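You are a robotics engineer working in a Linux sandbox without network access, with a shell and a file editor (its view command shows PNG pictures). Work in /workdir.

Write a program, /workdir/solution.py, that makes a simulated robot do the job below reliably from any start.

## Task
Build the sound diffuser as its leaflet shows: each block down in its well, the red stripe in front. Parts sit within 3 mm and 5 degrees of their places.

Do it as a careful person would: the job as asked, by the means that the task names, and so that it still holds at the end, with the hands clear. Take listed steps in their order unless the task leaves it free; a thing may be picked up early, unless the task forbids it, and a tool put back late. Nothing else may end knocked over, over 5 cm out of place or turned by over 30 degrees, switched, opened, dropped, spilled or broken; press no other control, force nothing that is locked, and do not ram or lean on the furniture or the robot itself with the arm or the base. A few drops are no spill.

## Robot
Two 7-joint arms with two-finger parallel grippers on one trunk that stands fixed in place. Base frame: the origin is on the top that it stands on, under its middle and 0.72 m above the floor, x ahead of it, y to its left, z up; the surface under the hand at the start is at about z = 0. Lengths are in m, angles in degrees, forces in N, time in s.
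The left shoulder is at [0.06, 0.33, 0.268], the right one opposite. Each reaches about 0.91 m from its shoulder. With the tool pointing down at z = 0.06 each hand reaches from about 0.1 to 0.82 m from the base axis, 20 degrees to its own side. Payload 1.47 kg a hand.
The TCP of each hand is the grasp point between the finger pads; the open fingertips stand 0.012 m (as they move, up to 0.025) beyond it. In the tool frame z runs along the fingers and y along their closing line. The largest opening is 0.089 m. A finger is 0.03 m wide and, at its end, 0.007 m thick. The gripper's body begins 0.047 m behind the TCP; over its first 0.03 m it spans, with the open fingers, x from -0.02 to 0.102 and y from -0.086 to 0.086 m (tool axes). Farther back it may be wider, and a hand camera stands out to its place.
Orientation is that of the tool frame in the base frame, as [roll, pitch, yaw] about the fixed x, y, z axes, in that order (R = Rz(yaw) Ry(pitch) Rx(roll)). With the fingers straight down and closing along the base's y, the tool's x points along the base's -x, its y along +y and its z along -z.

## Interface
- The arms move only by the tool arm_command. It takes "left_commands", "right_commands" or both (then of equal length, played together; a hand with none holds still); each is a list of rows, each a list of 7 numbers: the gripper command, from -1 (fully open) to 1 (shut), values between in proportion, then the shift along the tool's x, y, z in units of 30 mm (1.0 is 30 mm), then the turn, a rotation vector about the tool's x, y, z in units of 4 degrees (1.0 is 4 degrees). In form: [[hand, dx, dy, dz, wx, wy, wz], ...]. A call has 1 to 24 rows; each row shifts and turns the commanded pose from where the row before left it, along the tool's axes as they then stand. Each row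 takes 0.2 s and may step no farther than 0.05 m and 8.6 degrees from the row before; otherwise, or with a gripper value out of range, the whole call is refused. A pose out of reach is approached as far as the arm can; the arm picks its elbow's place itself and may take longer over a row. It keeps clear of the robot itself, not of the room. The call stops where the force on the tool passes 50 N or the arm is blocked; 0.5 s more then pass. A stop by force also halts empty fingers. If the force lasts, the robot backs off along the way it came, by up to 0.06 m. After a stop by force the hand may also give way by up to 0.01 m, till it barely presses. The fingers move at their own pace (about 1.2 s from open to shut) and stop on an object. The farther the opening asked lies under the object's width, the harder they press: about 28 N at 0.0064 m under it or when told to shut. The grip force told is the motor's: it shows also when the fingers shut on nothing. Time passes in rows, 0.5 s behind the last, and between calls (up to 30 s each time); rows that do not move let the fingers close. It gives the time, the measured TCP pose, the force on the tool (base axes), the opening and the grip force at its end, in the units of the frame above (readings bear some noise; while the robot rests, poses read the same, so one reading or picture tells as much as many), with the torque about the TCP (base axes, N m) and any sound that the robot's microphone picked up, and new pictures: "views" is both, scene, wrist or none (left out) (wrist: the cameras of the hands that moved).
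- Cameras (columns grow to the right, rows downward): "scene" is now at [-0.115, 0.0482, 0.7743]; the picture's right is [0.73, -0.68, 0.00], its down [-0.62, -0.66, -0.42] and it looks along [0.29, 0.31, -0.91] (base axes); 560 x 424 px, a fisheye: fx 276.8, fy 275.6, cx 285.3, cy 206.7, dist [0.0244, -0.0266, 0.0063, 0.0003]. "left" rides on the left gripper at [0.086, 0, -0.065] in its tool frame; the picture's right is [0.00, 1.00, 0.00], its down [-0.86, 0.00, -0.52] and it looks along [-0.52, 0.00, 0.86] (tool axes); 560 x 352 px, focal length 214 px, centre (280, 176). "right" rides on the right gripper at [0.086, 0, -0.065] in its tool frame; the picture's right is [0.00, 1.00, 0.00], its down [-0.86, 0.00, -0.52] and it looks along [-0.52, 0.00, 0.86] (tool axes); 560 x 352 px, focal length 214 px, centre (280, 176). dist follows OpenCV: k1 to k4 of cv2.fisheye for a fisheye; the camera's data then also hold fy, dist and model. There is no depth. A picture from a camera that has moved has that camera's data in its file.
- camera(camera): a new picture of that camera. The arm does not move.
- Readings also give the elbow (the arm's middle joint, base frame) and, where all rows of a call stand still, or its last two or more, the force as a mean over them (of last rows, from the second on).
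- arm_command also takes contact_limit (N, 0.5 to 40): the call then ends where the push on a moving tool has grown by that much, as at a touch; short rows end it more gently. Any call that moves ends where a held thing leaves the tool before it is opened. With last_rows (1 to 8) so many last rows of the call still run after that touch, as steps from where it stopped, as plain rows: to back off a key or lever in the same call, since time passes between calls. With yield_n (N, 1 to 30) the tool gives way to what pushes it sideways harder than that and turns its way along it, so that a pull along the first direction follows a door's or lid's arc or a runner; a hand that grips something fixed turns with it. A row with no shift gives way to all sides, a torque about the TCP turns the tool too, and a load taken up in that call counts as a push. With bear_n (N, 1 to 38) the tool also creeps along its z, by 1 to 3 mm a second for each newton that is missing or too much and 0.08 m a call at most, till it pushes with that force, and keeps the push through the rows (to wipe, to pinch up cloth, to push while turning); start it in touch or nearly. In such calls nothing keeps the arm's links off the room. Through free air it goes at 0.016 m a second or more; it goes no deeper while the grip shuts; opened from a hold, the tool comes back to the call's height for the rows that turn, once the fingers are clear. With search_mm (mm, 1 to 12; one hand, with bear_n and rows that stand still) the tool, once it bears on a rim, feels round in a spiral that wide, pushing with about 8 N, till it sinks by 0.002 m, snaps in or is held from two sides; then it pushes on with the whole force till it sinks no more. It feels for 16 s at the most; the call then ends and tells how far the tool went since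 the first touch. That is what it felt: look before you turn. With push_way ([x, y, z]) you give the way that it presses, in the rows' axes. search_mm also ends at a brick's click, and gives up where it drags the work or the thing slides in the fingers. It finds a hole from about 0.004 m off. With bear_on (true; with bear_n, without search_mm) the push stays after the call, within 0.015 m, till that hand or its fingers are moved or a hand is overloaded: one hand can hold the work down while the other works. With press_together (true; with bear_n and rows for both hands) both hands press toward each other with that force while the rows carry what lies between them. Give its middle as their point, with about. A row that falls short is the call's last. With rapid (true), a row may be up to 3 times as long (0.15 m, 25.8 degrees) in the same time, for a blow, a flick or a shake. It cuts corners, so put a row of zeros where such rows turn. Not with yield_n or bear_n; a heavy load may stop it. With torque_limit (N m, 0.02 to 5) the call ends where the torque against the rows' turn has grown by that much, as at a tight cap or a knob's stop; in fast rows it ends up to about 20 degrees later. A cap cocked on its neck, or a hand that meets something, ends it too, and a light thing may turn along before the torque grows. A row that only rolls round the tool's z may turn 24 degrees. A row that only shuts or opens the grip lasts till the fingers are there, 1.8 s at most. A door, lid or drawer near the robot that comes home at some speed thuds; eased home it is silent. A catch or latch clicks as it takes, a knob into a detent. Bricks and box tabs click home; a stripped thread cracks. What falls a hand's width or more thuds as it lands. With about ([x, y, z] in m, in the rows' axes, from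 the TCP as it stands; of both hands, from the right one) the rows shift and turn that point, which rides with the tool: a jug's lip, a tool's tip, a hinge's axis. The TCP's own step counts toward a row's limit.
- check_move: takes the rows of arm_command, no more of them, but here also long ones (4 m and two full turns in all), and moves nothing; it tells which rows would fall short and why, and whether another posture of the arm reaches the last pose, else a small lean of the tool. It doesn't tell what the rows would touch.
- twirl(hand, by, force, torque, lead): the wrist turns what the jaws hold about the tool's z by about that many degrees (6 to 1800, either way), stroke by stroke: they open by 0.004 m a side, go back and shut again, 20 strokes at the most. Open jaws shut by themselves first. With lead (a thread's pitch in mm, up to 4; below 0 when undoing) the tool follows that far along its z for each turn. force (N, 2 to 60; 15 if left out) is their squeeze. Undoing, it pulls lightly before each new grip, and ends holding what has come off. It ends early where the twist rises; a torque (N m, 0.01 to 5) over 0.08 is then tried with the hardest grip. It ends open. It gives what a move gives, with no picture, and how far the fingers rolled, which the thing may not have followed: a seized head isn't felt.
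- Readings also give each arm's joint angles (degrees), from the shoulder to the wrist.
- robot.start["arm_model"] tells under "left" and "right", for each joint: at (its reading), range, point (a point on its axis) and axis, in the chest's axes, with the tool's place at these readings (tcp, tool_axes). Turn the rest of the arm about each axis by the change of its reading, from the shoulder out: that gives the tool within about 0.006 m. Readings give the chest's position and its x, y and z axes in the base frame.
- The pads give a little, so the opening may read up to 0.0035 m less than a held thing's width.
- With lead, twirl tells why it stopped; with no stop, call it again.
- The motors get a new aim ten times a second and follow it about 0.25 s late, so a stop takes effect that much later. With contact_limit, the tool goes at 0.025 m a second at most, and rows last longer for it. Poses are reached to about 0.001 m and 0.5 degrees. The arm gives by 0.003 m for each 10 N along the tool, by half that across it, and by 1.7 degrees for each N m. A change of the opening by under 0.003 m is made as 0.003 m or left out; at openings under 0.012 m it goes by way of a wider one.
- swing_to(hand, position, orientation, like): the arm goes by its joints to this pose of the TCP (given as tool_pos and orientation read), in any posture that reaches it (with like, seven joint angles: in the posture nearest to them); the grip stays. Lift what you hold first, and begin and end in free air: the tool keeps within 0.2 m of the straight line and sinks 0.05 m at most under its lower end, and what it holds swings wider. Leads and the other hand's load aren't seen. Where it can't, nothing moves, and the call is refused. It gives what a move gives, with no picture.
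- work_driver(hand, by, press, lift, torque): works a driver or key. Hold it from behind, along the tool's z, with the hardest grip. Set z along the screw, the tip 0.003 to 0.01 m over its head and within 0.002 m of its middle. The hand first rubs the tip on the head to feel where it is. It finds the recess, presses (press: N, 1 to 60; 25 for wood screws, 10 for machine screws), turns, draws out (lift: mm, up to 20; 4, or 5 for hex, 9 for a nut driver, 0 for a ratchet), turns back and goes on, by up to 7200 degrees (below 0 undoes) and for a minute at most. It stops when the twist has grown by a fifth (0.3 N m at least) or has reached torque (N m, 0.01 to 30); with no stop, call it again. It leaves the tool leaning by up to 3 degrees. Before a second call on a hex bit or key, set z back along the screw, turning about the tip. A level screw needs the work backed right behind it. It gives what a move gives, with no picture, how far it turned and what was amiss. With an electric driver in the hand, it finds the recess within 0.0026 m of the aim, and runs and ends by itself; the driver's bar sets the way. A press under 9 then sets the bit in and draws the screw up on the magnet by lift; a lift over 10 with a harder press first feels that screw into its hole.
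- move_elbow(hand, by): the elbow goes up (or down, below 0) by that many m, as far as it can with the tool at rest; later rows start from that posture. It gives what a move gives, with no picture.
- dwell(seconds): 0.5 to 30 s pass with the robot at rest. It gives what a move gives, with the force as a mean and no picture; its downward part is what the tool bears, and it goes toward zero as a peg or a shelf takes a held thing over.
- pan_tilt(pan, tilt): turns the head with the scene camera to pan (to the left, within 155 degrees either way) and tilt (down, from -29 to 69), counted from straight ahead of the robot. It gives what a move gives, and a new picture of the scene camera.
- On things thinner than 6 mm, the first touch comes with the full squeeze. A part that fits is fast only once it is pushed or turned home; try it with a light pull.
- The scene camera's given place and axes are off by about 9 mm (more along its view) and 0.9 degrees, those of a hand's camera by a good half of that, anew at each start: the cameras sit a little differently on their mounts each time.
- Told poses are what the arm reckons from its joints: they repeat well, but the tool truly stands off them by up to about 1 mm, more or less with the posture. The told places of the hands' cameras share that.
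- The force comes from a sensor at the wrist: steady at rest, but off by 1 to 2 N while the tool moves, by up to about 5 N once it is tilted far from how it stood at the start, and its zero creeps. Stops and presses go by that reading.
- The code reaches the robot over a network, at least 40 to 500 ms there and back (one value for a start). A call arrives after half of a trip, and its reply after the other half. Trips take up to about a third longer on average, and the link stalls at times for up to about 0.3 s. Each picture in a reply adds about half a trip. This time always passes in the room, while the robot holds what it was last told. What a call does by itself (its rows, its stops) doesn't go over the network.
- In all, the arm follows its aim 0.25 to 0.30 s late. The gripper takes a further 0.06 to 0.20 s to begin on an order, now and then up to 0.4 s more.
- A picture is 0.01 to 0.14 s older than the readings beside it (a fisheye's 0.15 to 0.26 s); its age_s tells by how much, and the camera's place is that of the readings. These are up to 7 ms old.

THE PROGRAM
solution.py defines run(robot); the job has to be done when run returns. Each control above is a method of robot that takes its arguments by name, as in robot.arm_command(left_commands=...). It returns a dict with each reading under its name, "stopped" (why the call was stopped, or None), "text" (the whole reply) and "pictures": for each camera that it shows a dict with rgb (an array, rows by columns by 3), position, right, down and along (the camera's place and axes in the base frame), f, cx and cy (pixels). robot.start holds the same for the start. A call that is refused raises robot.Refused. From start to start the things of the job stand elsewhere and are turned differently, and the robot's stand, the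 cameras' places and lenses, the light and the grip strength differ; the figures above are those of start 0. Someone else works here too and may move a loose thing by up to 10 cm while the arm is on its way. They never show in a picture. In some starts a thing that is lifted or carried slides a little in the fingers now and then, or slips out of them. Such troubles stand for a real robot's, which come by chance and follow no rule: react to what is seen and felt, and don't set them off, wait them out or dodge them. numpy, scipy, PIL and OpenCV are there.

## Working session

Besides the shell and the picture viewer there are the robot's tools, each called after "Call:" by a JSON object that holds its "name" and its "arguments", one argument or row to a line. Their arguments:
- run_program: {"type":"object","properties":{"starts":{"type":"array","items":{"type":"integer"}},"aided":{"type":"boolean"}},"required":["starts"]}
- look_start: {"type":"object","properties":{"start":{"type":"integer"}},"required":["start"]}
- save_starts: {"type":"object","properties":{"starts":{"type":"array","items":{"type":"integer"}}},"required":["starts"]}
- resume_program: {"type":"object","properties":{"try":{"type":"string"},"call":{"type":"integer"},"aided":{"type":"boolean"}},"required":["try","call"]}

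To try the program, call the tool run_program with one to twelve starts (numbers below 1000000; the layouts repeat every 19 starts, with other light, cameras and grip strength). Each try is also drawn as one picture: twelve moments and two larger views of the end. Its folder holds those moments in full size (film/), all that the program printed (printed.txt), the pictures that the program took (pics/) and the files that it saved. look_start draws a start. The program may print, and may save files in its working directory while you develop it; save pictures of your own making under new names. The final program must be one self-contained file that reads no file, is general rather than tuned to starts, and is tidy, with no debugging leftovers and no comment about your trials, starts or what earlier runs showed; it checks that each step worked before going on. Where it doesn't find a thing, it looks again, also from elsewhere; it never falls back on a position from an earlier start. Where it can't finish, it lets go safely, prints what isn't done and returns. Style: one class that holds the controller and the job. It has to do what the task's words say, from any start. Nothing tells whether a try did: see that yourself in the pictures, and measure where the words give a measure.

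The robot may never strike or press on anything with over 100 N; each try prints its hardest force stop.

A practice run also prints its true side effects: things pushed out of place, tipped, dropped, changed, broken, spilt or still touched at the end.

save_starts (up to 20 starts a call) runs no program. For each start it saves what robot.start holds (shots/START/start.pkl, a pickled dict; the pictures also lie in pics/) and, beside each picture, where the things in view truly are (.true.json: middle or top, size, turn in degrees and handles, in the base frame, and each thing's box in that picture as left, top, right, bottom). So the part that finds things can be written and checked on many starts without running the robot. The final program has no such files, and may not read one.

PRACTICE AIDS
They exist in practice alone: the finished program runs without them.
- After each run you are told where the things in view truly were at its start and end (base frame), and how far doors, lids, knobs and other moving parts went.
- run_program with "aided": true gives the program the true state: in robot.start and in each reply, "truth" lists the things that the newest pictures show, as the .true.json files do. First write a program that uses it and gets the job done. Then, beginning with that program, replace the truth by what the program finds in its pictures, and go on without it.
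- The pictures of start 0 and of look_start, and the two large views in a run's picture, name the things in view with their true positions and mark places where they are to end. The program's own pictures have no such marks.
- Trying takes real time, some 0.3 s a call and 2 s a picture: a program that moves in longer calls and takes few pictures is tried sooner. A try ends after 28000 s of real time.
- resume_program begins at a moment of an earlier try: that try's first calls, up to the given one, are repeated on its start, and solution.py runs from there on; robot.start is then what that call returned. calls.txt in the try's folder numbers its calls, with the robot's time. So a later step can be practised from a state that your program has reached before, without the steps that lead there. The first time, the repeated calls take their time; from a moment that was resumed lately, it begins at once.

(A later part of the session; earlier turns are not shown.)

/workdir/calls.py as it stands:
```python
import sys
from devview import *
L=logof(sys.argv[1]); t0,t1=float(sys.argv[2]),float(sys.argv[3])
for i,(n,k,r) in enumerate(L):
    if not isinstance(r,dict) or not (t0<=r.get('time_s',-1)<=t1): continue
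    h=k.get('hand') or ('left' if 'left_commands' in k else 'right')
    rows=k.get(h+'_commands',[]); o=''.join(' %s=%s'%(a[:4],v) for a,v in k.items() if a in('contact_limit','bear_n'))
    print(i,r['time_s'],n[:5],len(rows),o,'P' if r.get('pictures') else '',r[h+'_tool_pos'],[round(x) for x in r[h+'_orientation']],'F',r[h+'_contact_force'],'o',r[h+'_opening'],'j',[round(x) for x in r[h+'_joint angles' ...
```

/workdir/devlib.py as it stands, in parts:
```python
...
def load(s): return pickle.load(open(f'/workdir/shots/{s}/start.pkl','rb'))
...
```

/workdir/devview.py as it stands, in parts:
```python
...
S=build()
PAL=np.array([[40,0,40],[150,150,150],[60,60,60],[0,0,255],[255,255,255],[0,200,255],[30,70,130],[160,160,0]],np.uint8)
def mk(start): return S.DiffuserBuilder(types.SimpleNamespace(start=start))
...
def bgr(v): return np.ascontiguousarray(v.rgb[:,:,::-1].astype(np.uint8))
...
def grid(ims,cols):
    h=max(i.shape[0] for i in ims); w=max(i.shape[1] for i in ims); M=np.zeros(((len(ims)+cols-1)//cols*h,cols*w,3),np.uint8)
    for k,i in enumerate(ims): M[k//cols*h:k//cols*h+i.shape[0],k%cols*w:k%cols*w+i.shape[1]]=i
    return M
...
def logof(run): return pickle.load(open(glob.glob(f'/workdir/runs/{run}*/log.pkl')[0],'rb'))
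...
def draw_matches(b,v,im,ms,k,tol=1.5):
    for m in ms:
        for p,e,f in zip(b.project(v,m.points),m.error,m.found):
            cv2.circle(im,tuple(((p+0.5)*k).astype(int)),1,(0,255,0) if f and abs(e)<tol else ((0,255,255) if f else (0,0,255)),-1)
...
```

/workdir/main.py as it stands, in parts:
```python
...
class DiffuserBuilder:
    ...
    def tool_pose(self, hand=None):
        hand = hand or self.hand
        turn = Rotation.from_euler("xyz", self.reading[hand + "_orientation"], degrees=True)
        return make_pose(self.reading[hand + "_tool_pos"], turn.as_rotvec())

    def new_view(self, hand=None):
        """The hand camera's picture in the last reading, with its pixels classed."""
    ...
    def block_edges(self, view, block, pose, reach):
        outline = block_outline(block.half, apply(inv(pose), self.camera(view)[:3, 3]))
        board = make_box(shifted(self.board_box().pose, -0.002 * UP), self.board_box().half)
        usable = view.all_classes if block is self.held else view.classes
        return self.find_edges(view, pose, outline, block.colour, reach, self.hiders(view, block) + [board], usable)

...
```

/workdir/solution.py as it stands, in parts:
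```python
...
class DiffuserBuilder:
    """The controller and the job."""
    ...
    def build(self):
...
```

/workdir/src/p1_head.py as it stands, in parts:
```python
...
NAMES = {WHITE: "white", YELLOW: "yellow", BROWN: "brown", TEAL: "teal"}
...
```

```bash
cd /workdir; cut -c1-150 runs/014_start14/notes.txt | grep -v seated | head -90
```

```text
[50] take white at [0.5571 0.1426 0.015 ] moved 0.9 lean 7 heading -2 open 0.05 cost -0.23
[61] held [ 0.1 -0.   0. ] [-0.  0. -0.] share 0.94 fits 1
[61] board [-0.1  0. ] [  0.78  45.     0.99 150.  ]
[83] insert (1, 2) high 0.0 off [-2.8 -4.6] F [-5.3, 9.4, 7.8] 
[83] held [ 0.3 -0.   0.1] [-0.  0. -0.] share 1.00 fits 1
[88] take white at [0.5539 0.5457 0.015 ] moved 1.2 lean 0 heading -14 open 0.064 cost -0.79
[99] held [-0.5 -0.4 -0.2] [-0.  0. -0.] share 0.90 fits 1
[99] board [-3.7 -3.6] [ 0.98 57.    0.96 73.  ]
[112] insert (3, 0) high 0.0 off [ 2.1 -2.2] F [0.5, -1.8, 0.6] it sank and bears again, or is held from
[112] held [0.6 0.  0.2] [-0.  0. -0.] share 0.94 fits 1
[117] take white at [0.6509 0.3244 0.015 ] moved 0.4 lean 0 heading -63 open 0.064 cost -0.82
[128] held [-0.   0.2 -0.3] [0. 0. 0.] share 0.81 fits 8
[128] board [ 1.6 -1.4] [ 1. 62.  1. 59.]
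[150] insert (0, 1) high -0.7 off [-2.4 -1.9] F [0.6, 0.7, 3.6] 
[150] held [ 0.6 -0.   0.8] [-0.  0. -0.] share 1.00 fits 1
[156] take white at [0.6045 0.6848 0.015 ] moved 0.9 lean 0 heading -33 open 0.064 cost -0.82
[170] held [-0.2  0.2 -0.8] [-0.  0. -0.] share 0.73 fits 8
[170] board [-2.1 -1.9] [ 0.77 35.    1.   87.  ]
[177] insert (2, 3) high -0.7 off [-1.  -0.8] F [-0.2, -0.4, 1.2] it sank and bears again, or is held from
[177] held [ 0.6 -0.1 -0.6] [-0.  0. -0.] share 0.74 fits 8
[184] take yellow at [0.398  0.2275 0.026 ] moved 0.4 lean 0 heading 92 open 0.064 cost -0.82
[194] held [-0.4 -0.3 -0.3] [ 0.  0. -0.] share 0.67 fits 8
[194] board [-0.3  0.3] [ 0.98 54.    1.   83.  ]
[206] insert (0, 3) high -0.0 off [ 1.6 -3.9] F [-0.4, -1.8, 0.7] it sank and bears again, or is held from
[206] held [ 0.8 -0.1  0.2] [0. 0. 0.] share 0.68 fits 8
[211] take yellow at [0.4852 0.2332 0.026 ] moved 0.4 lean 0 heading 79 open 0.064 cost -0.72
[221] held [ 0.3 -1.   0.4] [-0.  0. -0.] share 0.56 fits 8
[221] board [ 0.4 -2.4] [ 0.89 53.    0.93 56.  ]
[243] insert (2, 1) high 0.1 off [-2.8 -3.1] F [-0.5, -2.3, 9.0] 
[243] held [ 0.5  0.3 10.1] [0. 0. 0.] share 0.55 fits 8
[243] TROUBLE the yellow block did not go down into its well
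[270] held [ -2.4   0.2 -10.6] [-0.  0. -0.] share 0.77 fits 8
[276] set down at [0.65  0.34  0.026] high -0.2 lean 0
[283] take yellow at [0.4688 0.5803 0.026 ] moved 0.8 lean 0 heading 35 open 0.05 cost -0.67
[293] held [-0.8  1.2 -0.2] [0. 0. 0.] share 0.88 fits 2
[293] board [-0.9 -0.6] [ 1.   65.    0.93 27.  ]
[316] insert (1, 0) high -0.3 off [-1.3 -0.8] F [-9.4, 8.0, 8.9] 
[316] held [0.7 0.1 1. ] [0. 3. 0.] share 0.60 fits 8
[321] take yellow at [0.6505 0.3392 0.026 ] moved 0.9 lean 0 heading 29 open 0.064 cost -1.02
[331] held [-0.1  0.1 -0.3] [-0.  0.  0.] share 0.75 fits 8
[331] board [-1.6  0.4] [ 1.   29.    0.96 83.  ]
[339] insert (3, 2) high -0.3 off [-0.8  0.2] F [-0.5, -0.9, 0.7] it sank and bears again, or is held from
[339] held [0.7 0.1 0.5] [0. 0. 0.] share 0.71 fits 8
[344] take yellow at [0.6723 0.4512 0.026 ] moved 0.8 lean 0 heading -16 open 0.064 cost -1.02
[354] held [0.  0.3 0.3] [0. 0. 0.] share 0.58 fits 8
[354] board [-0.9  0. ] [ 1.   52.    0.84 44.  ]
[376] insert (2, 1) high 0.3 off [-3.4 -3.4] F [0.6, -0.4, 7.4] 
[376] held [0.8 0.  0.2] [0. 0. 0.] share 0.55 fits 8
[383] take brown at [0.3902 0.5311 0.037 ] moved 0.6 lean 0 heading 78 open 0.064 cost -1.02
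[394] held [-0.1  0.2 -0.2] [-0.  0.  0.] share 1.00 fits 1
[394] board [-2.7 -2.5] [ 1.   31.    0.85 27.  ]
[416] insert (0, 2) high -0.8 off [-0.3  0.6] F [-3.3, 0.6, 7.4] 
[416] held [1.2 0.1 1.2] [0. 0. 0.] share 0.59 fits 8
[422] take brown at [0.4751 0.1377 0.037 ] moved 1.0 lean 14 heading 12 open 0.064 cost -0.40
[432] held [-0.4 -0.  -0.9] [-0. -0.  0.] share 0.60 fits 8
[432] board [-0.2  0.6] [ 1.   32.    0.95 56.  ]
[454] insert (3, 3) high -1.5 off [-2.2 -2.5] F [-2.5, 0.9, 8.7] 
[454] held [-1.2  0.1 -0.5] [-0.  0. -0.] share 0.47 fits 8
[462] take brown at [0.4984 0.6459 0.037 ] moved 0.6 lean 0 heading 59 open 0.064 cost -0.87
[472] held [-0.3 -0.4 -1.1] [ 0.  0. -0.] share 0.48 fits 8
[472] board [-1.6 -0.9] [ 1. 18.  1. 27.]
[479] insert (2, 0) high 0.0 off [-0.3  0.1] F [-0.5, -0.7, 1.0] it sank and bears again, or is held from
[479] held [ 0.2 -0.4  1.4] [ 0.  0. -0.] share 0.32 fits 8
[486] take brown at [0.6627 0.1658 0.037 ] moved 1.0 lean 0 heading -4 open 0.064 cost -0.87
[495] held [ 0.2 -0.  -0.1] [-0. -0.  0.] share 0.60 fits 8
[495] board [-0.2  0.3] [ 1.   53.    0.96 24.  ]
[503] insert (1, 1) high 0.0 off [ 0.9 -0. ] F [-0.6, -0.6, 0.6] it sank and bears again, or is held from
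[503] held [1.1 0.1 1.1] [-0.   4.3 -0. ] share 0.45 fits 8
[509] take teal at [0.338  0.0844 0.048 ] moved 0.7 lean 0 heading 42 open 0.064 cost -1.02
[519] held [ 0.3 -0.7 -0.3] [-0. -0. -0.] share 0.54 fits 8
[519] board [0.6 0.6] [ 0.86 43.    0.    0.  ]
[541] insert (3, 1) high -1.3 off [-0.1  1.7] F [0.6, -0.2, 3.6] 
[541] held [-0.5  0.1  1.2] [0. 0. 0.] share 0.36 fits 8
[547] take teal at [0.3975 0.1436 0.048 ] moved 0.5 lean 0 heading 34 open 0.064 cost -1.02
[558] held [-0.2 -0.1 -0.3] [ 0.1 -0.   0. ] share 0.94 fits 1
[558] board [-0.7 -0.7] [ 1. 34.  0.  0.]
[566] insert (0, 0) high -0.4 off [ 0.2 -1.1] F [-0.5, -0.1, 0.6] it sank and bears again, or is held from
[566] held [0.  0.1 0.4] [-0.  0.  0.] share 0.87 fits 1
[572] take teal at [0.3819 0.6307 0.048 ] moved 0.5 lean 0 heading 77 open 0.064 cost -1.02
[583] held [ 0.  -0.7 -0.2] [ 0.1 -0.  -0. ] share 0.56 fits 8
[583] board [0.5 0. ] [ 0.93 14.    0.67  3.  ]
[583] TROUBLE the board is not where it was
[608] held [-0.7  0.2  0.1] [-0.1 -0.  -0. ] share 0.73 fits 8
[608] board [-0.1 -1. ] [ 0.92 12.    0.5  14.  ]
[608] TROUBLE the board is not where it was
[634] held [ 0.5 -0.5 -0.2] [-0. -0. -0.] share 0.56 fits 8
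[634] board [-0.5 -0.8] [ 1.   12.    0.77 13.  ]
[634] TROUBLE the board is not where it was
[661] held [-0.7  0.4  0. ] [-0.  0.  0.] share 0.75 fits 8
[668] set down at [0.45  0.18  0.048] high -0.1 lean 0
```

```bash
cd /workdir && for s in 0 12 5 9; do echo "== $s"; grep -v seated runs/014_start$s/notes.txt | grep -B3 "left the tool" | cut -c1-130; done; python3 - <<'E'
from devview import *
L=logof('014_start0')
r=[r for n,k,r in L if isinstance(r,dict) and r.get('truth')][12]
print(r['truth'][:3])
print([r['text'][-400:] for n,k,r in L if k.get('bear_n')][:2])
E
```

```text
== 0
[264] held [ -0.7   0.2 -14.2] [0. 0. 0.] share 0.73 fits 8
[271] set down at [0.676 0.326 0.026] high -0.3 lean 0
[278] take yellow at [0.4827 0.196  0.026 ] moved 0.4 lean 0 heading -26 open 0.064 cost -1.01
[288] TROUBLE the arm did not get there (stopped in row 3 (left hand): the held thing left the tool; the commanded pose is now the
--
[663] held [-1.1 -0.3 -1.2] [-0.  0. -0.] share 0.75 fits 8
[670] set down at [0.556 0.146 0.037] high -1.2 lean 0
[677] take brown at [0.5563 0.146  0.037 ] moved 0.4 lean 0 heading 20 open 0.064 cost -1.02
[689] TROUBLE the arm did not get there (stopped in row 13 (left hand): the held thing left the tool; the commanded pose is now th
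--
[762] held [-0.5  0.3 -1.1] [0. 0. 0.] share 0.71 fits 8
[768] set down at [0.556 0.146 0.037] high -0.7 lean 0
[773] take brown at [0.5566 0.145  0.037 ] moved 1.4 lean 0 heading -69 open 0.064 cost -1.02
[782] TROUBLE the arm did not get there (stopped in row 3 (left hand): the held thing left the tool; the commanded pose is now the
== 12
[413] insert (2, 3) high -0.7 off [-3.3  3.2] F [-2.4, 0.2, 8.4] 
[413] held [0.1 0.  1.6] [-0.  0.  0.] share 0.83 fits 3
[421] take yellow at [ 0.3041 -0.2418  0.026 ] moved 0.8 lean 0 heading -80 open 0.064 cost -1.02
[432] TROUBLE the arm did not get there (stopped in row 4 (right hand): the held thing left the tool; the commanded pose is now th
--
[887] insert (1, 2) high -0.9 off [-3.5 -1.7] F [-3.7, -3.3, 11.5] 
[887] held [-1.7 -0.2  1. ] [-0.  0.  0.] share 0.89 fits 1
[894] take white at [ 0.3632 -0.4374  0.0452] moved 3.0 lean 3 heading 28 open 0.064 cost -0.59
[902] TROUBLE the arm did not get there (stopped in row 2 (right hand): the held thing left the tool; the commanded pose is now th
--
[964] insert (0, 1) high 1.0 off [-3.5 -1. ] F [2.2, 2.3, 6.9] 
[964] held [-0.1  0.1 -0.7] [-0.  0. -0.] share 0.88 fits 1
[970] take white at [ 0.3593 -0.428   0.0574] moved 1.7 lean 0 heading -23 open 0.064 cost -0.66
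[978] TROUBLE the arm did not get there (stopped in row 2 (right hand): the held thing left the tool; the commanded pose is now th
--
[1272] insert (2, 0) high -1.2 off [-0.5  0.7] F [-0.1, 0.3, 0.2]  it sank and bears again, or is held fro
[1272] held [ 0.4 -0.2  1.1] [-0.  0. -0.] share 0.47 fits 8
[1278] take brown at [ 0.3414 -0.6794  0.037 ] moved 1.0 lean 0 heading 26 open 0.064 cost -0.87
[1286] TROUBLE the arm did not get there (stopped in row 3 (right hand): the held thing left the tool; the commanded pose is now t
== 5
[382] insert (0, 2) high -1.8 off [-2.9 -1.1] F [3.2, 0.0, 5.1] 
[382] held [ 1.9 -0.3  3. ] [ 0. -0. -0.] share 0.44 fits 8
[388] take brown at [0.4958 0.6293 0.037 ] moved 0.9 lean 0 heading -52 open 0.064 cost -1.02
[396] TROUBLE the arm did not get there (stopped in row 3 (left hand): the held thing left the tool; the commanded pose is now the
[426] take white at [0.4476 0.3969 0.0452] moved 2.3 lean 4 heading -17 open 0.064 cost -0.56
[434] TROUBLE the arm did not get there (stopped in row 3 (left hand): the held thing left the tool; the commanded pose is now the
== 9
[680] held [-3.1  0.1 -4. ] [0. 0. 0.] share 0.83 fits 8
[680] board [ 1.2 -1. ] [ 0.39 23.    0.56 75.  ]
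[680] TROUBLE the board is not where it was
[703] TROUBLE the arm did not get there (stopped in row 9 (left hand): the held thing left the tool; the commanded pose is now the
[{'name': 'diffuser board', 'centre': [0.484, 0.367, 0.019], 'size': [0.2, 0.224, 0.038], 'yaw': 87.0, 'tilt': 0, 'foot_top_z': [0.0, 0.038]}, {'name': 'white diffuser block', 'centre': [0.693, 0.285, 0.015], 'size': [0.04, 0.04, 0.03], 'yaw': 169.0, 'tilt': 0, 'foot_top_z': [0.0, 0.03]}, {'name': 'white diffuser block', 'centre': [0.655, 0.55, 0.015], 'size': [0.04, 0.04, 0.03], 'yaw': 127.0, 'tilt': 0, 'foot_top_z': [0.0, 0.03]}]
["7, 0.5407]\nleft joints allow a turn about the tool's z of: [220.0, -180.0]\nthe left tool went since the first touch: [-0.0015, 0.0002, -0.0099]\nchest position: [-0.0, 0.0001, 0.2678]\nchest axes: [[1.0, 0.0, 0.0], [0.0, 1.0, 0.0], [0.0, 0.0, 1.0]]\nhead pan, tilt: [46.9, 65.1]\nstopped in row 4 (left hand): it sank and bears again, or is held from two sides; the commanded pose is now the measured one", "rasp_force: 0.0\nright_joint angles: [2.1, -32.4, -25.9, 121.1, -13.5, 88.8, -118.8]\nright_elbow: [-0.0559, -0.357, 0.5407]\nleft joints allow a turn about the tool's z of: [80.0, -270.0]\nthe left tool went since the first touch: [-0.004, -0.0008, -0.0021]\nchest position: [-0.0, 0.0001, 0.2678]\nchest axes: [[1.0, 0.0, 0.0002], [0.0, 1.0, 0.0001], [-0.0002, -0.0001, 1.0]]\nhead pan, tilt: [46.9, 65.1]"]
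```

```bash
cd /workdir && python3 calls.py 014_start0 276 292 60; echo; python3 calls.py 014_start0 676 691 60; echo; python3 calls.py 014_start0 772 784 60; echo; python3 calls.py 014_start12 1277 1288 60; echo;  python3 calls.py 014_start9 660 706 60; grep -v seated runs/014_start9/notes.txt | awk -F'[][]' '$2>400 && $2<800' | cut -c1-140
```

```text
77 278.1 arm_c 19  P [0.4829, 0.1958, 0.139] [-180, 0, -44] F [0.1, 0.2, 0.3] o 0.0639 j [22, 2, -4, 130, 0, 48, -26] 
79 283.8 arm_c 6  cont=5.0  [0.4823, 0.1965, 0.0486] [180, 0, -44] F [-0.1, 0.1, 0.5] o 0.0639 j [21, 13, -4, 134, 1, 33, -27] 
80 286.1 arm_c 1   [0.4822, 0.1966, 0.0486] [-180, 0, -44] F [-0.1, -0.1, 0.6] o 0.0399 j [21, 13, -4, 134, 1, 33, -27] 
81 287.8 arm_c 3   [0.4832, 0.1962, 0.1649] [180, 0, -44] F [-0.2, 0.0, 0.3] o 0.0257 j [21, 0, -4, 128, 0, 52, -26] stopped in row 3 (left hand): the held thing left the tool; 
82 288.9 arm_c 1   [0.4832, 0.1962, 0.1648] [180, 0, -44] F [0.0, 0.2, 0.1] o 0.0 j [21, 0, -4, 128, 0, 52, -26] 

187 677.0 arm_c 18  P [0.5562, 0.1462, 0.14] [-180, 0, 0] F [0.2, -0.1, 0.3] o 0.0639 j [-5, 19, 28, 110, -11, 53, 28] 
189 681.7 arm_c 5  cont=5.0  [0.557, 0.1462, 0.0697] [-180, 0, 0] F [0.3, 0.0, 0.2] o 0.0639 j [-5, 26, 27, 113, -16, 44, 31] 
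190 684.0 arm_c 1   [0.5569, 0.1462, 0.0699] [-180, 0, 0] F [0.2, 0.1, 0.3] o 0.0399 j [-5, 26, 27, 113, -16, 44, 32] 
191 685.6 arm_c 3   [0.5557, 0.1462, 0.1855] [-180, 0, 0] F [0.3, -0.2, -0.6] o 0.0399 j [-7, 15, 30, 107, -9, 60, 26] 
192 688.9 arm_c 15  P [0.557, 0.1452, 0.1855] [-180, 0, -90] F [0.2, 0.1, -0.1] o 0.0196 j [-18, 18, 42, 107, -14, 60, -60] stopped in row 13 (left hand): the held thing left the tool;
193 690.3 arm_c 1   [0.557, 0.1452, 0.1855] [-180, 0, -90] F [0.4, 0.1, -0.1] o 0.0 j [-18, 18, 42, 107, -14, 60, -60] 

217 773.3 arm_c 7  P [0.5558, 0.1464, 0.1396] [-180, 0, -90] F [0.2, 0.1, 0.0] o 0.0639 j [2, 18, 20, 111, -8, 53, -64] 
219 778.1 arm_c 5  cont=5.0  [0.5568, 0.145, 0.0699] [180, 0, -90] F [0.2, 0.3, 0.1] o 0.0639 j [3, 25, 19, 114, -11, 43, -61] 
220 779.9 arm_c 1   [0.5567, 0.1451, 0.0702] [180, 0, -90] F [-0.2, 0.2, 0.6] o 0.0399 j [3, 25, 19, 114, -11, 44, -61] 
221 781.6 arm_c 3   [0.5572, 0.1446, 0.187] [-180, 0, -90] F [0.2, 0.2, 0.4] o 0.0032 j [1, 14, 21, 107, -6, 60, -65] stopped in row 3 (left hand): the held thing left the tool; 
222 782.8 arm_c 1   [0.557, 0.1445, 0.1874] [-180, 0, -90] F [0.2, 0.1, 0.1] o 0.0 j [1, 14, 21, 107, -6, 60, -65] 

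375 1277.9 arm_c 16  P [0.3429, -0.6798, 0.1441] [-180, 0, -25] F [-0.7, -0.2, -0.2] o 0.064 j [-4, 4, -48, 129, 4, 49, -29] 
377 1282.0 arm_c 5  cont=5.0  [0.3403, -0.6802, 0.0791] [-180, 0, -25] F [-0.6, -0.2, -0.2] o 0.064 j [-5, 14, -47, 132, 16, 39, -38] 
378 1284.1 arm_c 1   [0.3405, -0.6805, 0.0796] [-180, 0, -25] F [-0.7, -0.2, -0.2] o 0.0399 j [-5, 14, -47, 132, 16, 39, -38] 
379 1285.6 arm_c 3   [0.3406, -0.6795, 0.2006] [180, 0, -25] F [-0.4, -0.1, -0.2] o 0.0221 j [0, -4, -50, 125, -4, 58, -23] stopped in row 3 (right hand): the held thing left the tool;
380 1286.5 arm_c 1   [0.3407, -0.6794, 0.2005] [180, 0, -25] F [-0.3, -0.1, -0.4] o 0.0 j [0, -4, -50, 124, -4, 58, -23] 

172 661.5 arm_c 4  bear=10.0 P [0.599, 0.3848, 0.0691] [179, 1, 1] F [-2.5, -2.1, 8.8] o 0.0399 j [-9, 26, 3, 110, 0, 45, -5] 
173 663.5 arm_c 1   [0.5989, 0.3846, 0.0691] [179, 1, 1] F [-0.3, 0.2, 0.2] o 0.0502 j [-9, 26, 3, 110, 0, 45, -5] 
174 668.1 arm_c 18  P [0.6494, 0.3436, 0.1345] [179, 0, -90] F [-0.4, 0.3, -0.1] o 0.0638 j [-16, 30, 17, 93, -10, 60, -86] 
175 670.3 arm_c 4  P [0.6452, 0.3401, 0.1422] [178, -3, -88] F [0.2, 0.3, -0.1] o 0.0638 j [-17, 30, 18, 93, -7, 61, -86] 
177 674.6 arm_c 5  cont=5.0  [0.6411, 0.3412, 0.0694] [180, -3, -88] F [-0.3, 0.0, -0.1] o 0.0638 j [-17, 33, 17, 100, -8, 48, -85] 
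178 677.0 arm_c 1   [0.641, 0.3411, 0.0695] [180, -3, -88] F [-0.1, 0.0, 0.2] o 0.0399 j [-17, 33, 17, 100, -8, 48, -85] 
179 678.5 arm_c 2   [0.6417, 0.3404, 0.1564] [180, -3, -88] F [0.0, 0.2, -0.3] o 0.0399 j [-18, 26, 18, 96, -6, 60, -86] 
180 680.2 arm_c 4  P [0.6475, 0.3443, 0.1552] [-180, 0, -88] F [-0.2, 0.3, 0.0] o 0.0399 j [-16, 27, 17, 94, -9, 60, -83] 
181 681.6 arm_c 1   [0.6473, 0.3443, 0.159] [-180, 0, -88] F [0.0, 0.2, -0.3] o 0.0399 j [-16, 27, 17, 94, -9, 60, -83] 
182 683.0 swing 0   [0.6476, 0.3441, 0.1588] [-180, 0, -88] F [0.1, 0.3, -0.2] o 0.0399 j [-2, 26, 1, 94, -1, 60, -88] 
183 686.0 arm_c 10  P [0.5807, 0.3639, 0.3096] [-180, 0, -131] F [-0.4, 0.2, -0.3] o 0.0399 j [-9, 8, 6, 93, -1, 78, -135] 
184 690.0 arm_c 15  P [0.5973, 0.1131, 0.3101] [-180, 0, -92] F [0.1, 0.2, -0.3] o 0.0399 j [13, 21, 12, 76, -4, 83, -67] 
185 693.0 arm_c 10  P [0.5817, 0.3635, 0.3095] [180, 0, -42] F [-0.1, 0.0, -0.3] o 0.0399 j [-2, 9, -2, 93, 0, 78, -46] 
186 697.1 arm_c 15  P [0.5817, 0.3633, 0.3094] [180, 0, 49] F [0.2, 0.3, -0.3] o 0.0399 j [3, 9, -7, 93, 1, 78, 44] 
187 700.2 arm_c 10  P [0.5648, 0.6132, 0.3104] [180, 0, 99] F [0.0, -0.1, -0.2] o 0.0399 j [-13, 22, -21, 77, 8, 83, 65] 
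188 702.7 arm_c 15  P [0.5886, 0.4439, 0.3097] [180, 0, 125] F [-0.1, 0.2, -0.4] o 0.0076 j [4, 13, -19, 88, 4, 80, 110] stopped in row 9 (left hand): the held thing left the tool; 
189 703.9 arm_c 1   [0.5885, 0.444, 0.3098] [180, 0, 125] F [-0.3, -0.1, -0.1] o 0.0 j [4, 13, -19, 88, 4, 80, 110] 
190 705.4 swing 0   [0.5884, 0.4443, 0.3097] [180, 0, 125] F [-0.2, 0.0, 0.1] o 0.0 j [-8, 12, -5, 88, 1, 80, 112] 
[403] insert (1, 2) high -1.0 off [-3.7 -3.9] F [0.9, 3.6, 8.3] 
[403] held [-0.2 -0.2  1.3] [ 0.  0. -0.] share 0.91 fits 1
[410] take white at [0.6556 0.345  0.0453] moved 6.8 lean 3 heading 0 open 0.064 cost -0.58
[414] take white at [0.653  0.342  0.0455] moved 1.8 lean 3 heading -90 open 0.064 cost -0.39
[425] held [-2.8  0.3 -3.5] [0. 0. 0.] share 0.83 fits 8
[425] board [-3.6 -3.2] [ 1.   24.    0.97 62.  ]
[448] insert (2, 3) high -0.6 off [-3.4 -2.2] F [-1.0, -0.6, 8.9] 
[448] held [-1.5  0.2  0.4] [-0.  0.  0.] share 0.97 fits 1
[459] take yellow at [0.6239 0.549  0.026 ] moved 0.4 lean 0 heading 78 open 0.064 cost -1.02
[470] held [ 1.9 -1.1  2.6] [ 0.  0. -0.] share 0.31 fits 8
[470] board [-2.4 -1.4] [ 1.   44.    0.97 63.  ]
[478] insert (2, 1) high 0.3 off [-0.9 -0.3] F [-0.4, 0.4, 0.8] it sank and bears again, or is held from
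[478] held [ 1.2 -1.   9.4] [-0.  0. -0.] share 0.57 fits 8
[478] TROUBLE the yellow block did not go down into its well
[511] held [ 1.1 -0.  -4.9] [-0. -0. -0.] share 0.48 fits 8
[517] set down at [0.591 0.557 0.026] high 9.4 lean 0
[517] TROUBLE the block touched something on its way down
[551] held [ 0.6 -0.1 -5.9] [0. 0. 0.] share 0.56 fits 8
[557] set down at [0.591 0.557 0.026] high 0.3 lean 0
[564] take white at [0.5222 0.296  0.045 ] moved 1.8 lean 5 heading 5 open 0.05 cost -0.47
[573] held [-3.6 -0.1 -3.3] [0.  6.7 0. ] share 0.76 fits 5
[573] board [-0.1  0.1] [ 1.   40.    0.94 79.  ]
[581] insert (3, 0) high -0.3 off [-0.5  0.3] F [-0.8, 0.4, 1.4] it sank and bears again, or is held from
[581] held [0.4 0.1 0.5] [0. 0. 0.] share 0.97 fits 1
[586] take white at [0.563  0.4285 0.0448] moved 0.7 lean 3 heading -10 open 0.064 cost -0.54
[596] held [-2.2 -0.5 -3.3] [0. 0. 0.] share 0.85 fits 3
[596] board [-0.  -0.2] [ 1.   40.    0.97 90.  ]
[618] insert (0, 1) high -0.7 off [-2.6 -0.6] F [-2.9, 4.6, 4.5] 
[618] held [-1.3  0.2  0.9] [0. 0. 0.] share 0.82 fits 3
[625] take white at [0.6026 0.3831 0.0448] moved 3.6 lean 1 heading -95 open 0.05 cost -0.42
[635] held [-3.   0.1 -3.8] [0. 0. 0.] share 0.81 fits 8
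[635] board [-2.2  0.4] [ 1.  33.   0.9 79. ]
[639] held [ 0.8 -0.7 -0.1] [-0.  0. -0.] share 0.62 fits 8
[639] board [0.1 0.1] [ 0.95 39.    0.94 64.  ]
[662] insert (1, 2) high -0.8 off [-6.1 -1.1] F [-2.5, -2.1, 8.8] 
[662] held [-0.8  0.1  1. ] [0. 0. 0.] share 0.85 fits 8
[668] take white at [0.6413 0.3389 0.0456] moved 7.9 lean 4 heading -89 open 0.064 cost -0.56
[670] take white at [0.6416 0.3393 0.0455] moved 0.7 lean 3 heading -89 open 0.064 cost -0.33
[680] held [-3.1  0.1 -4. ] [0. 0. 0.] share 0.83 fits 8
[680] board [ 1.2 -1. ] [ 0.39 23.    0.56 75.  ]
[680] TROUBLE the board is not where it was
[703] TROUBLE the arm did not get there (stopped in row 9 (left hand): the held thing left the tool; the commanded pose is now the measured 
```

```bash
cd /workdir && cat > replay.py <<'E'
"""Replay a run's own solution against its log; snapshot the state at chosen methods."""
import sys, glob, pickle, copy, importlib.util, io, contextlib, os
class Refused(Exception): pass
class End(BaseException): pass
class Rob:
    Refused=Refused
    def __init__(s,L): s.L=L; s.i=0; s.start=L[0][2]
    def __getattr__(s,name):
        def call(**kw):
            s.i+=1
            if s.i>=len(s.L): raise End
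            assert s.L[s.i][0]==name,(s.i,name,s.L[s.i][0])
            if isinstance(s.L[s.i][2],str): raise Refused(s.L[s.i][2])
            return s.L[s.i][2]
        return call
def snaps(run,methods=('check_held','survey_done','choose_grasp','confirm_seated')):
    d=glob.glob(f'/workdir/runs/{run}')[0]; f=d+'/snaps.pkl'
    if os.path.exists(f): return pickle.load(open(f,'rb'))
    spec=importlib.util.spec_from_file_location('sol',d+'/solution.py'); M=importlib.util.module_from_spec(spec); spec.loader.exec_module(M)
    rob=Rob(pickle.load(open(d+'/log.pkl','rb'))); b=M.DiffuserBuilder(rob); out=[]
    def state(): return copy.deepcopy({k:v for k,v in vars(b).items() if k not in ('robot','reading','notes','debug2') and not callable(v)})
    def hook(name):
        f=getattr(b,name)
        def g(*a,**k):
            rec=dict(name=name,i=rob.i,t=b.reading['time_s'],state=state()); out.append(rec)
            try: return f(*a,**k)
            finally: rec['after']=state(); rec['j']=rob.i
        setattr(b,name,g)
    for m in ('check_held','survey','choose_grasp','take','insert','set_down'):
        if hasattr(b,m): hook(m)
    with contextlib.redirect_stdout(io.StringIO()):
        try: b.build()
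        except End: pass
    pickle.dump(out,open(f,'wb')); return out
if __name__=='__main__':
    for r in sys.argv[1:]: print(r,len(snaps(r)))
E
(python3 replay.py 014_start14 014_start0 014_start6 & python3 replay.py 014_start9 014_start12 014_start5; wait); du -sh runs; df -h /workdir | tail -1
```

```text
014_start14 111
014_start0 159
014_start6 334
014_start9 160
014_start12 206
014_start5 208
1.1G	runs
/dev/vda        252G  2.5G   79G   4% /
```

```bash
cd /workdir && cat >> devview.py <<'E'
import copy
from replay import snaps
def at(L,rec,key='state',i=None):
    b=mk(L[0][2]); vars(b).update(copy.deepcopy(rec[key])); b.reading=L[rec['i'] if i is None else i][2]; return b
def true_held(b,r):
    C=[t for t in r.get('truth',[]) if t['name'].startswith(S.NAMES[b.held.colour]+' diffuser')]
    p=(b.tool_pose()@b.held.pose)[:3,3]
    return min(C,key=lambda t:np.linalg.norm(p-t['centre'])) if C else None
E
cat > t15.py <<'E'
from devview import *
ims=[]
for run,ts in (('014_start14',(194,221,243,472,503,519)),('014_start9',(470,478))):
    L=logof(run)
    for rec in snaps(run):
        if rec['name']=='check_held' and round(rec['t']) in ts:
            b=at(L,rec); v=b.new_view(); k=2
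            pose=v.tool@b.held.pose; t=true_held(b,b.reading); print(rec['t'],((pose[:3,3]-t['centre'])*1000).round(1),t['tilt'])
            im=cv2.resize(bgr(v),None,fx=k,fy=k,interpolation=cv2.INTER_CUBIC); draw_matches(b,v,im,[b.block_edges(v,b.held,pose,4)],k,1.3)
            cl=cv2.resize(PAL[v.all_classes],None,fx=k,fy=k,interpolation=cv2.INTER_NEAREST)
            ims+=[im[150:550,400:720],cl[150:550,400:720]]
cv2.imwrite('tmp/a.png',grid(ims,4))
E
python3 t15.py
```

```text
193.5 [-0.3 -0.1 -0.4] 0
220.7 [-0.9 -0.   0.3] 0
242.9 [ 0.1 -0.3  0.1] 0
471.5 [-0.2 -0.1 -0.3] 0
502.8 [-0.4 -0.5  0. ] 0
518.9 [  93.8 -199.9  119.2] 0
470.0 [-0.5  0.3  0.6] 0
477.9 [-0.8 -0.1  0.3] 0
```

View /workdir/tmp/a.png

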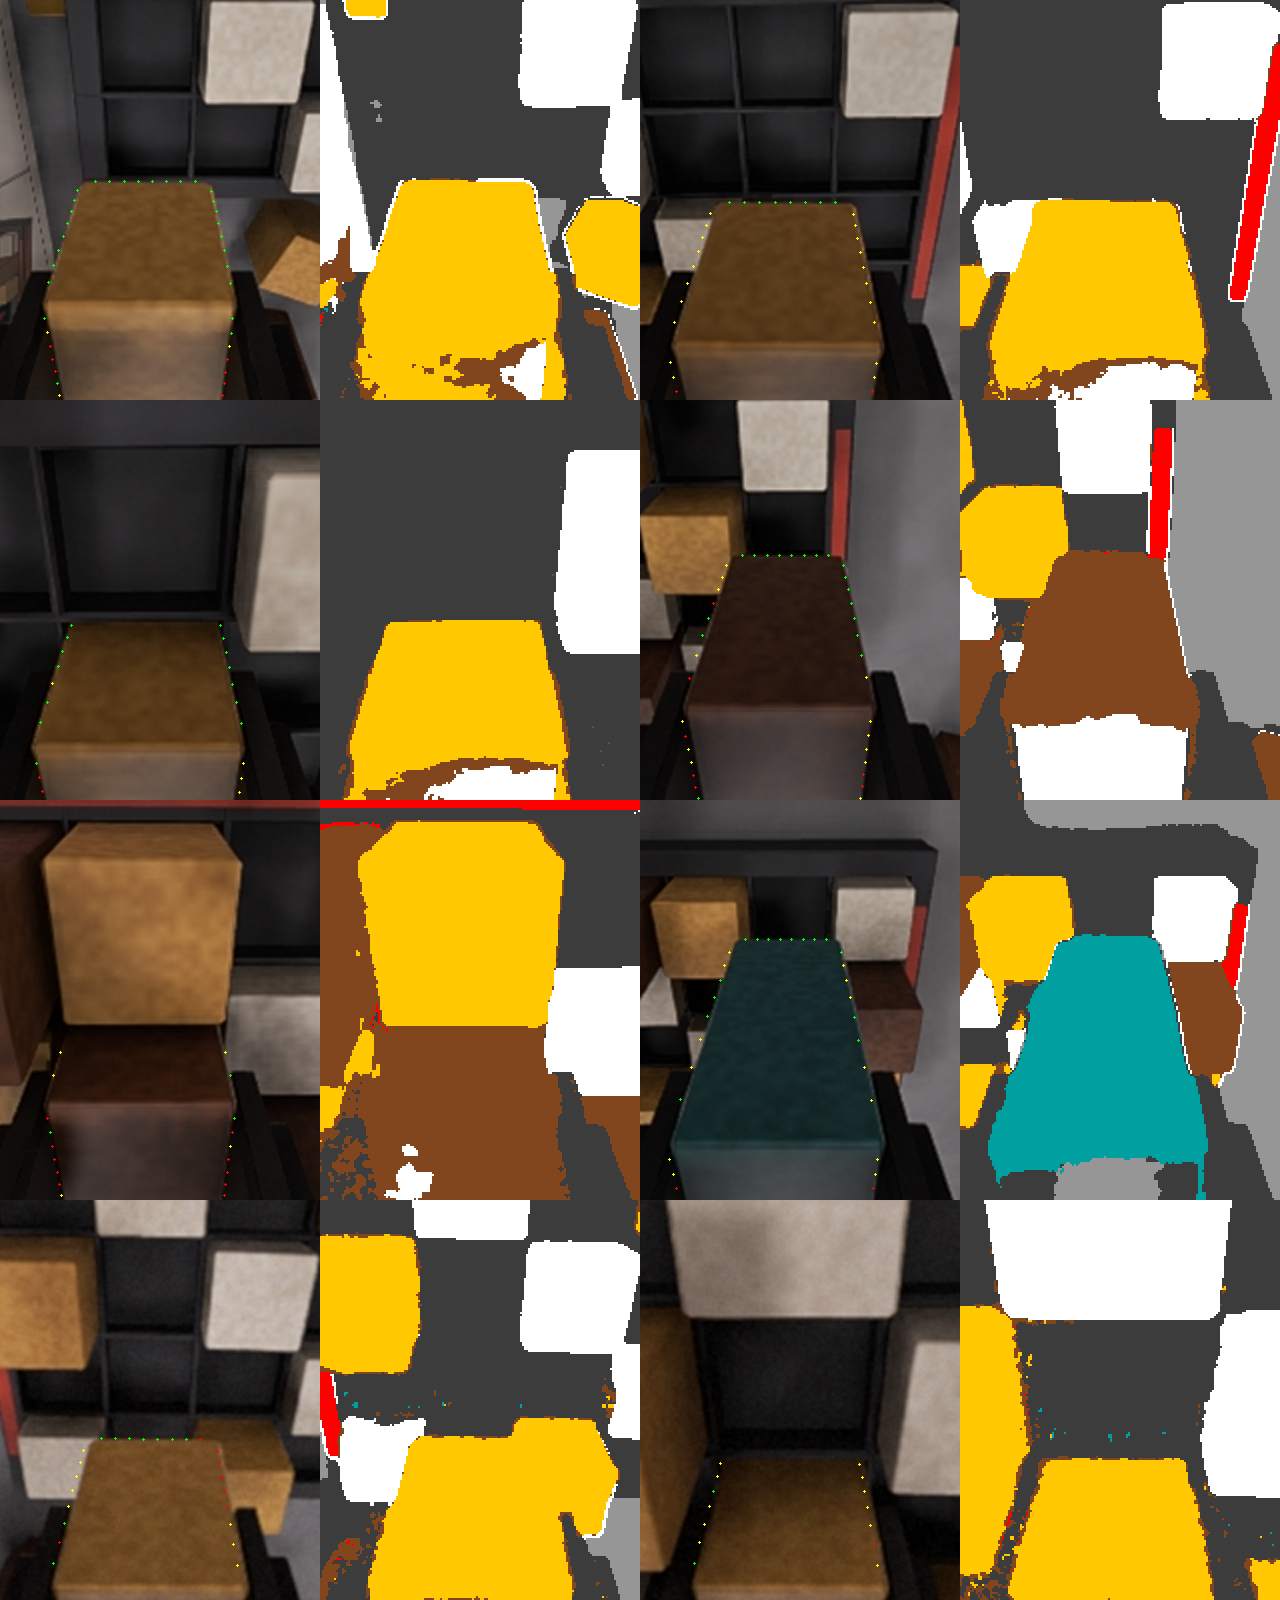

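```bash
cd /workdir && cat > t16.py <<'E'
from devview import *
for run in sys.argv[1:]:
    L=logof(run); out=[]; held=None; n=0
    for rec in snaps(run):
        if rec['name']=='take' and rec['after']['held'] is not None: held=rec['after']['held'].pose.copy(); n+=1; last=np.zeros(3)
        if rec['name']=='check_held' and rec['state']['held'] is not None:
            b=at(L,rec); b.held.pose=held; t=true_held(b,b.reading)
            if t is None: continue
            T=b.tool_pose(); d=(np.array(t['centre'])-(T@held)[:3,3])@T[:3,:3]*1000
            if np.abs(d).max()<30 and np.abs(d-last).max()>1.8: out.append('%.0f %s %s t%s%s'%(rec['t'],S.NAMES[b.held.colour][0],d.round(1),t['tilt'],' P' if L[rec['i']][1].get('bear_n') else '')); last=d
    print(run,n,'takes;',' | '.join(out))
E
python3 t16.py 014_start14 014_start0 014_start6 014_start9 014_start12 014_start5
```

```text
014_start14 18 takes; 316 y [ 0.2 -2.3 -0.1] t1 P
014_start0 31 takes; 93 w [-0.   0.3  6.6] t2 | 203 w [-0.9  0.   5.2] t0 P | 264 y [ 0.6 -0.4  4.1] t1 | 459 y [-1.  -1.6 22.1] t9 | 481 y [-3.9 -0.3 20.3] t19 P | 511 y [-4.2 -0.  25. ] t18 | 527 y [-2.   1.1 22.9] t14 P | 904 y [ 0.2 -0.1  3.3] t180 | 1063 b [ 0.5  0.2 -2.6] t0 P | 1137 b [-1.9  0.2 -1.7] t179 P | 1208 t [-2.8 -0.6 -2. ] t3 P
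014_start6 55 takes; 311 w [-3.2 -0.5  5.5] t2 | 404 w [-2.9 -0.3  4.1] t2 | 569 w [-3.4 -0.5  5.6] t6 | 664 w [-1.9  0.9  4.3] t3 | 1284 w [ 1.8  0.9 -0.2] t0
014_start9 25 takes; 63 w [ 0.  -0.1  5.4] t0 | 104 w [-0.2 -0.3  5.4] t2 | 142 w [0.6 0.3 2.8] t0 | 165 w [-1.1 -0.2  0.7] t0 P | 189 w [-0.4 -0.5  4.4] t0 | 341 w [-2.9  0.   3. ] t2 | 380 w [-1.9 -0.7  3.5] t2 | 425 w [-3.3  0.3  4.2] t3 | 573 w [-3.8 -0.4  3.8] t5 | 596 w [-2.5  0.2  3.3] t3 | 635 w [-2.5  0.4  3.4] t1 | 680 w [-2.3  0.1  4.2] t3 | 852 w [-3.5 -0.1  3.9] t4 | 874 w [-2.2 -0.7  3.6] t1 | 916 w [-1.8 -0.1  3.7] t3 | 1048 w [-4.7 -0.8  3.1] t5 | 1090 w [-3.  -0.4  4.8] t5 | 1133 w [-2.8  0.8  3.7] t0 | 1200 w [-4.1  0.2  3.8] t6 | 1240 w [-2.5  0.6  3.2] t3 | 1291 w [-1.9 -0.3  5. ] t1 | 1337 y [-0.6 -1.4 23.8] t13
014_start12 37 takes; 80 w [ 1.6 -0.8  3. ] t2 | 309 y [-0.2 -0.4  5.3] t1 | 329 w [-2.3  0.7  3.6] t2 | 368 w [-2.9 -1.6  4.4] t5 | 390 w [-1.8 -0.4  3.7] t2 | 476 w [-2.9 -0.5  2.6] t2 | 520 w [-1.2 -0.5  3.8] t3 | 558 w [-1.   0.4  4.1] t3 | 582 y [-0.8 -0.6  3.5] t2 | 693 w [-1.7  0.4  3.5] t3 | 718 w [-1.6 -0.2  2.7] t2 | 758 w [-1.1 -0.1  3.6] t1 | 843 w [-2.7 -0.8  3.8] t6 | 864 w [-1.3 -0.4  3.5] t2 | 941 w [-1.7 -0.3  3.2] t4 | 1020 w [-1.1 -0.5  4.2] t4 | 1060 w [-1.3  0.3  3.2] t1 | 1085 w [-1.6 -1.2  4.8] t1 | 1328 w [-3.6 -1.2  3.5] t4 | 1400 w [ 2.6 -0.3  3.6] t2 | 1404 w [ 2.9 -0.6  8.1] t1
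014_start5 39 takes; 82 w [-1.9 -0.9 -2.2] t0 P | 344 y [ 0.8 -0.   2.3] t0 P | 382 b [ 1.2  0.5 -2.8] t3 P | 470 w [-2.8 -1.2  5.3] t2 | 489 w [-3.2 -1.4  3.4] t0 P | 504 w [-3.7  0.4  4.2] t5 | 517 w [-4.1 -0.   1.4] t16 P | 550 w [-4.   0.6  6.6] t7 | 587 w [-2.3 -0.3  4.8] t3 | 618 w [-1.6 -0.6  3.6] t3 | 698 w [-1.2  1.2  3.9] t9 | 745 y [-0.8 -0.9  3.2] t1 | 804 w [-1.8 -0.4  2.3] t2 | 832 w [-1.6 -1.2  4.4] t2 | 852 w [-1.5 -0.4  2.5] t0 P | 867 w [-2.9 -0.3  2.9] t2 | 904 w [-1.9 -1.4  3.2] t2 | 970 w [-2.5 -0.6  3.2] t5 | 993 w [-3.9 -0.8  0.5] t0 P | 1009 w [-2.3 -1.1  3.1] t1 | 1031 w [-3.5 -0.1  8.6] t0 | 1071 w [-0.3 -0.9  2.9] t1 | 1090 y [-2.  -0.7  3.5] t0 | 1177 b [-2.2  0.7 -3. ] t3 P | 1253 w [-2.7 -1.1  5. ] t1 | 1275 w [-2.6 -0.6  5.1] t4 | 1313 y [ 0.2 -0.9  6.5] t6 | 1370 w [-2.6 -0.   4. ] t1 | 1391 w [-1.3 -1.2  2.8] t2 | 1428 y [-1.4 -1.3  2.7] t1
```

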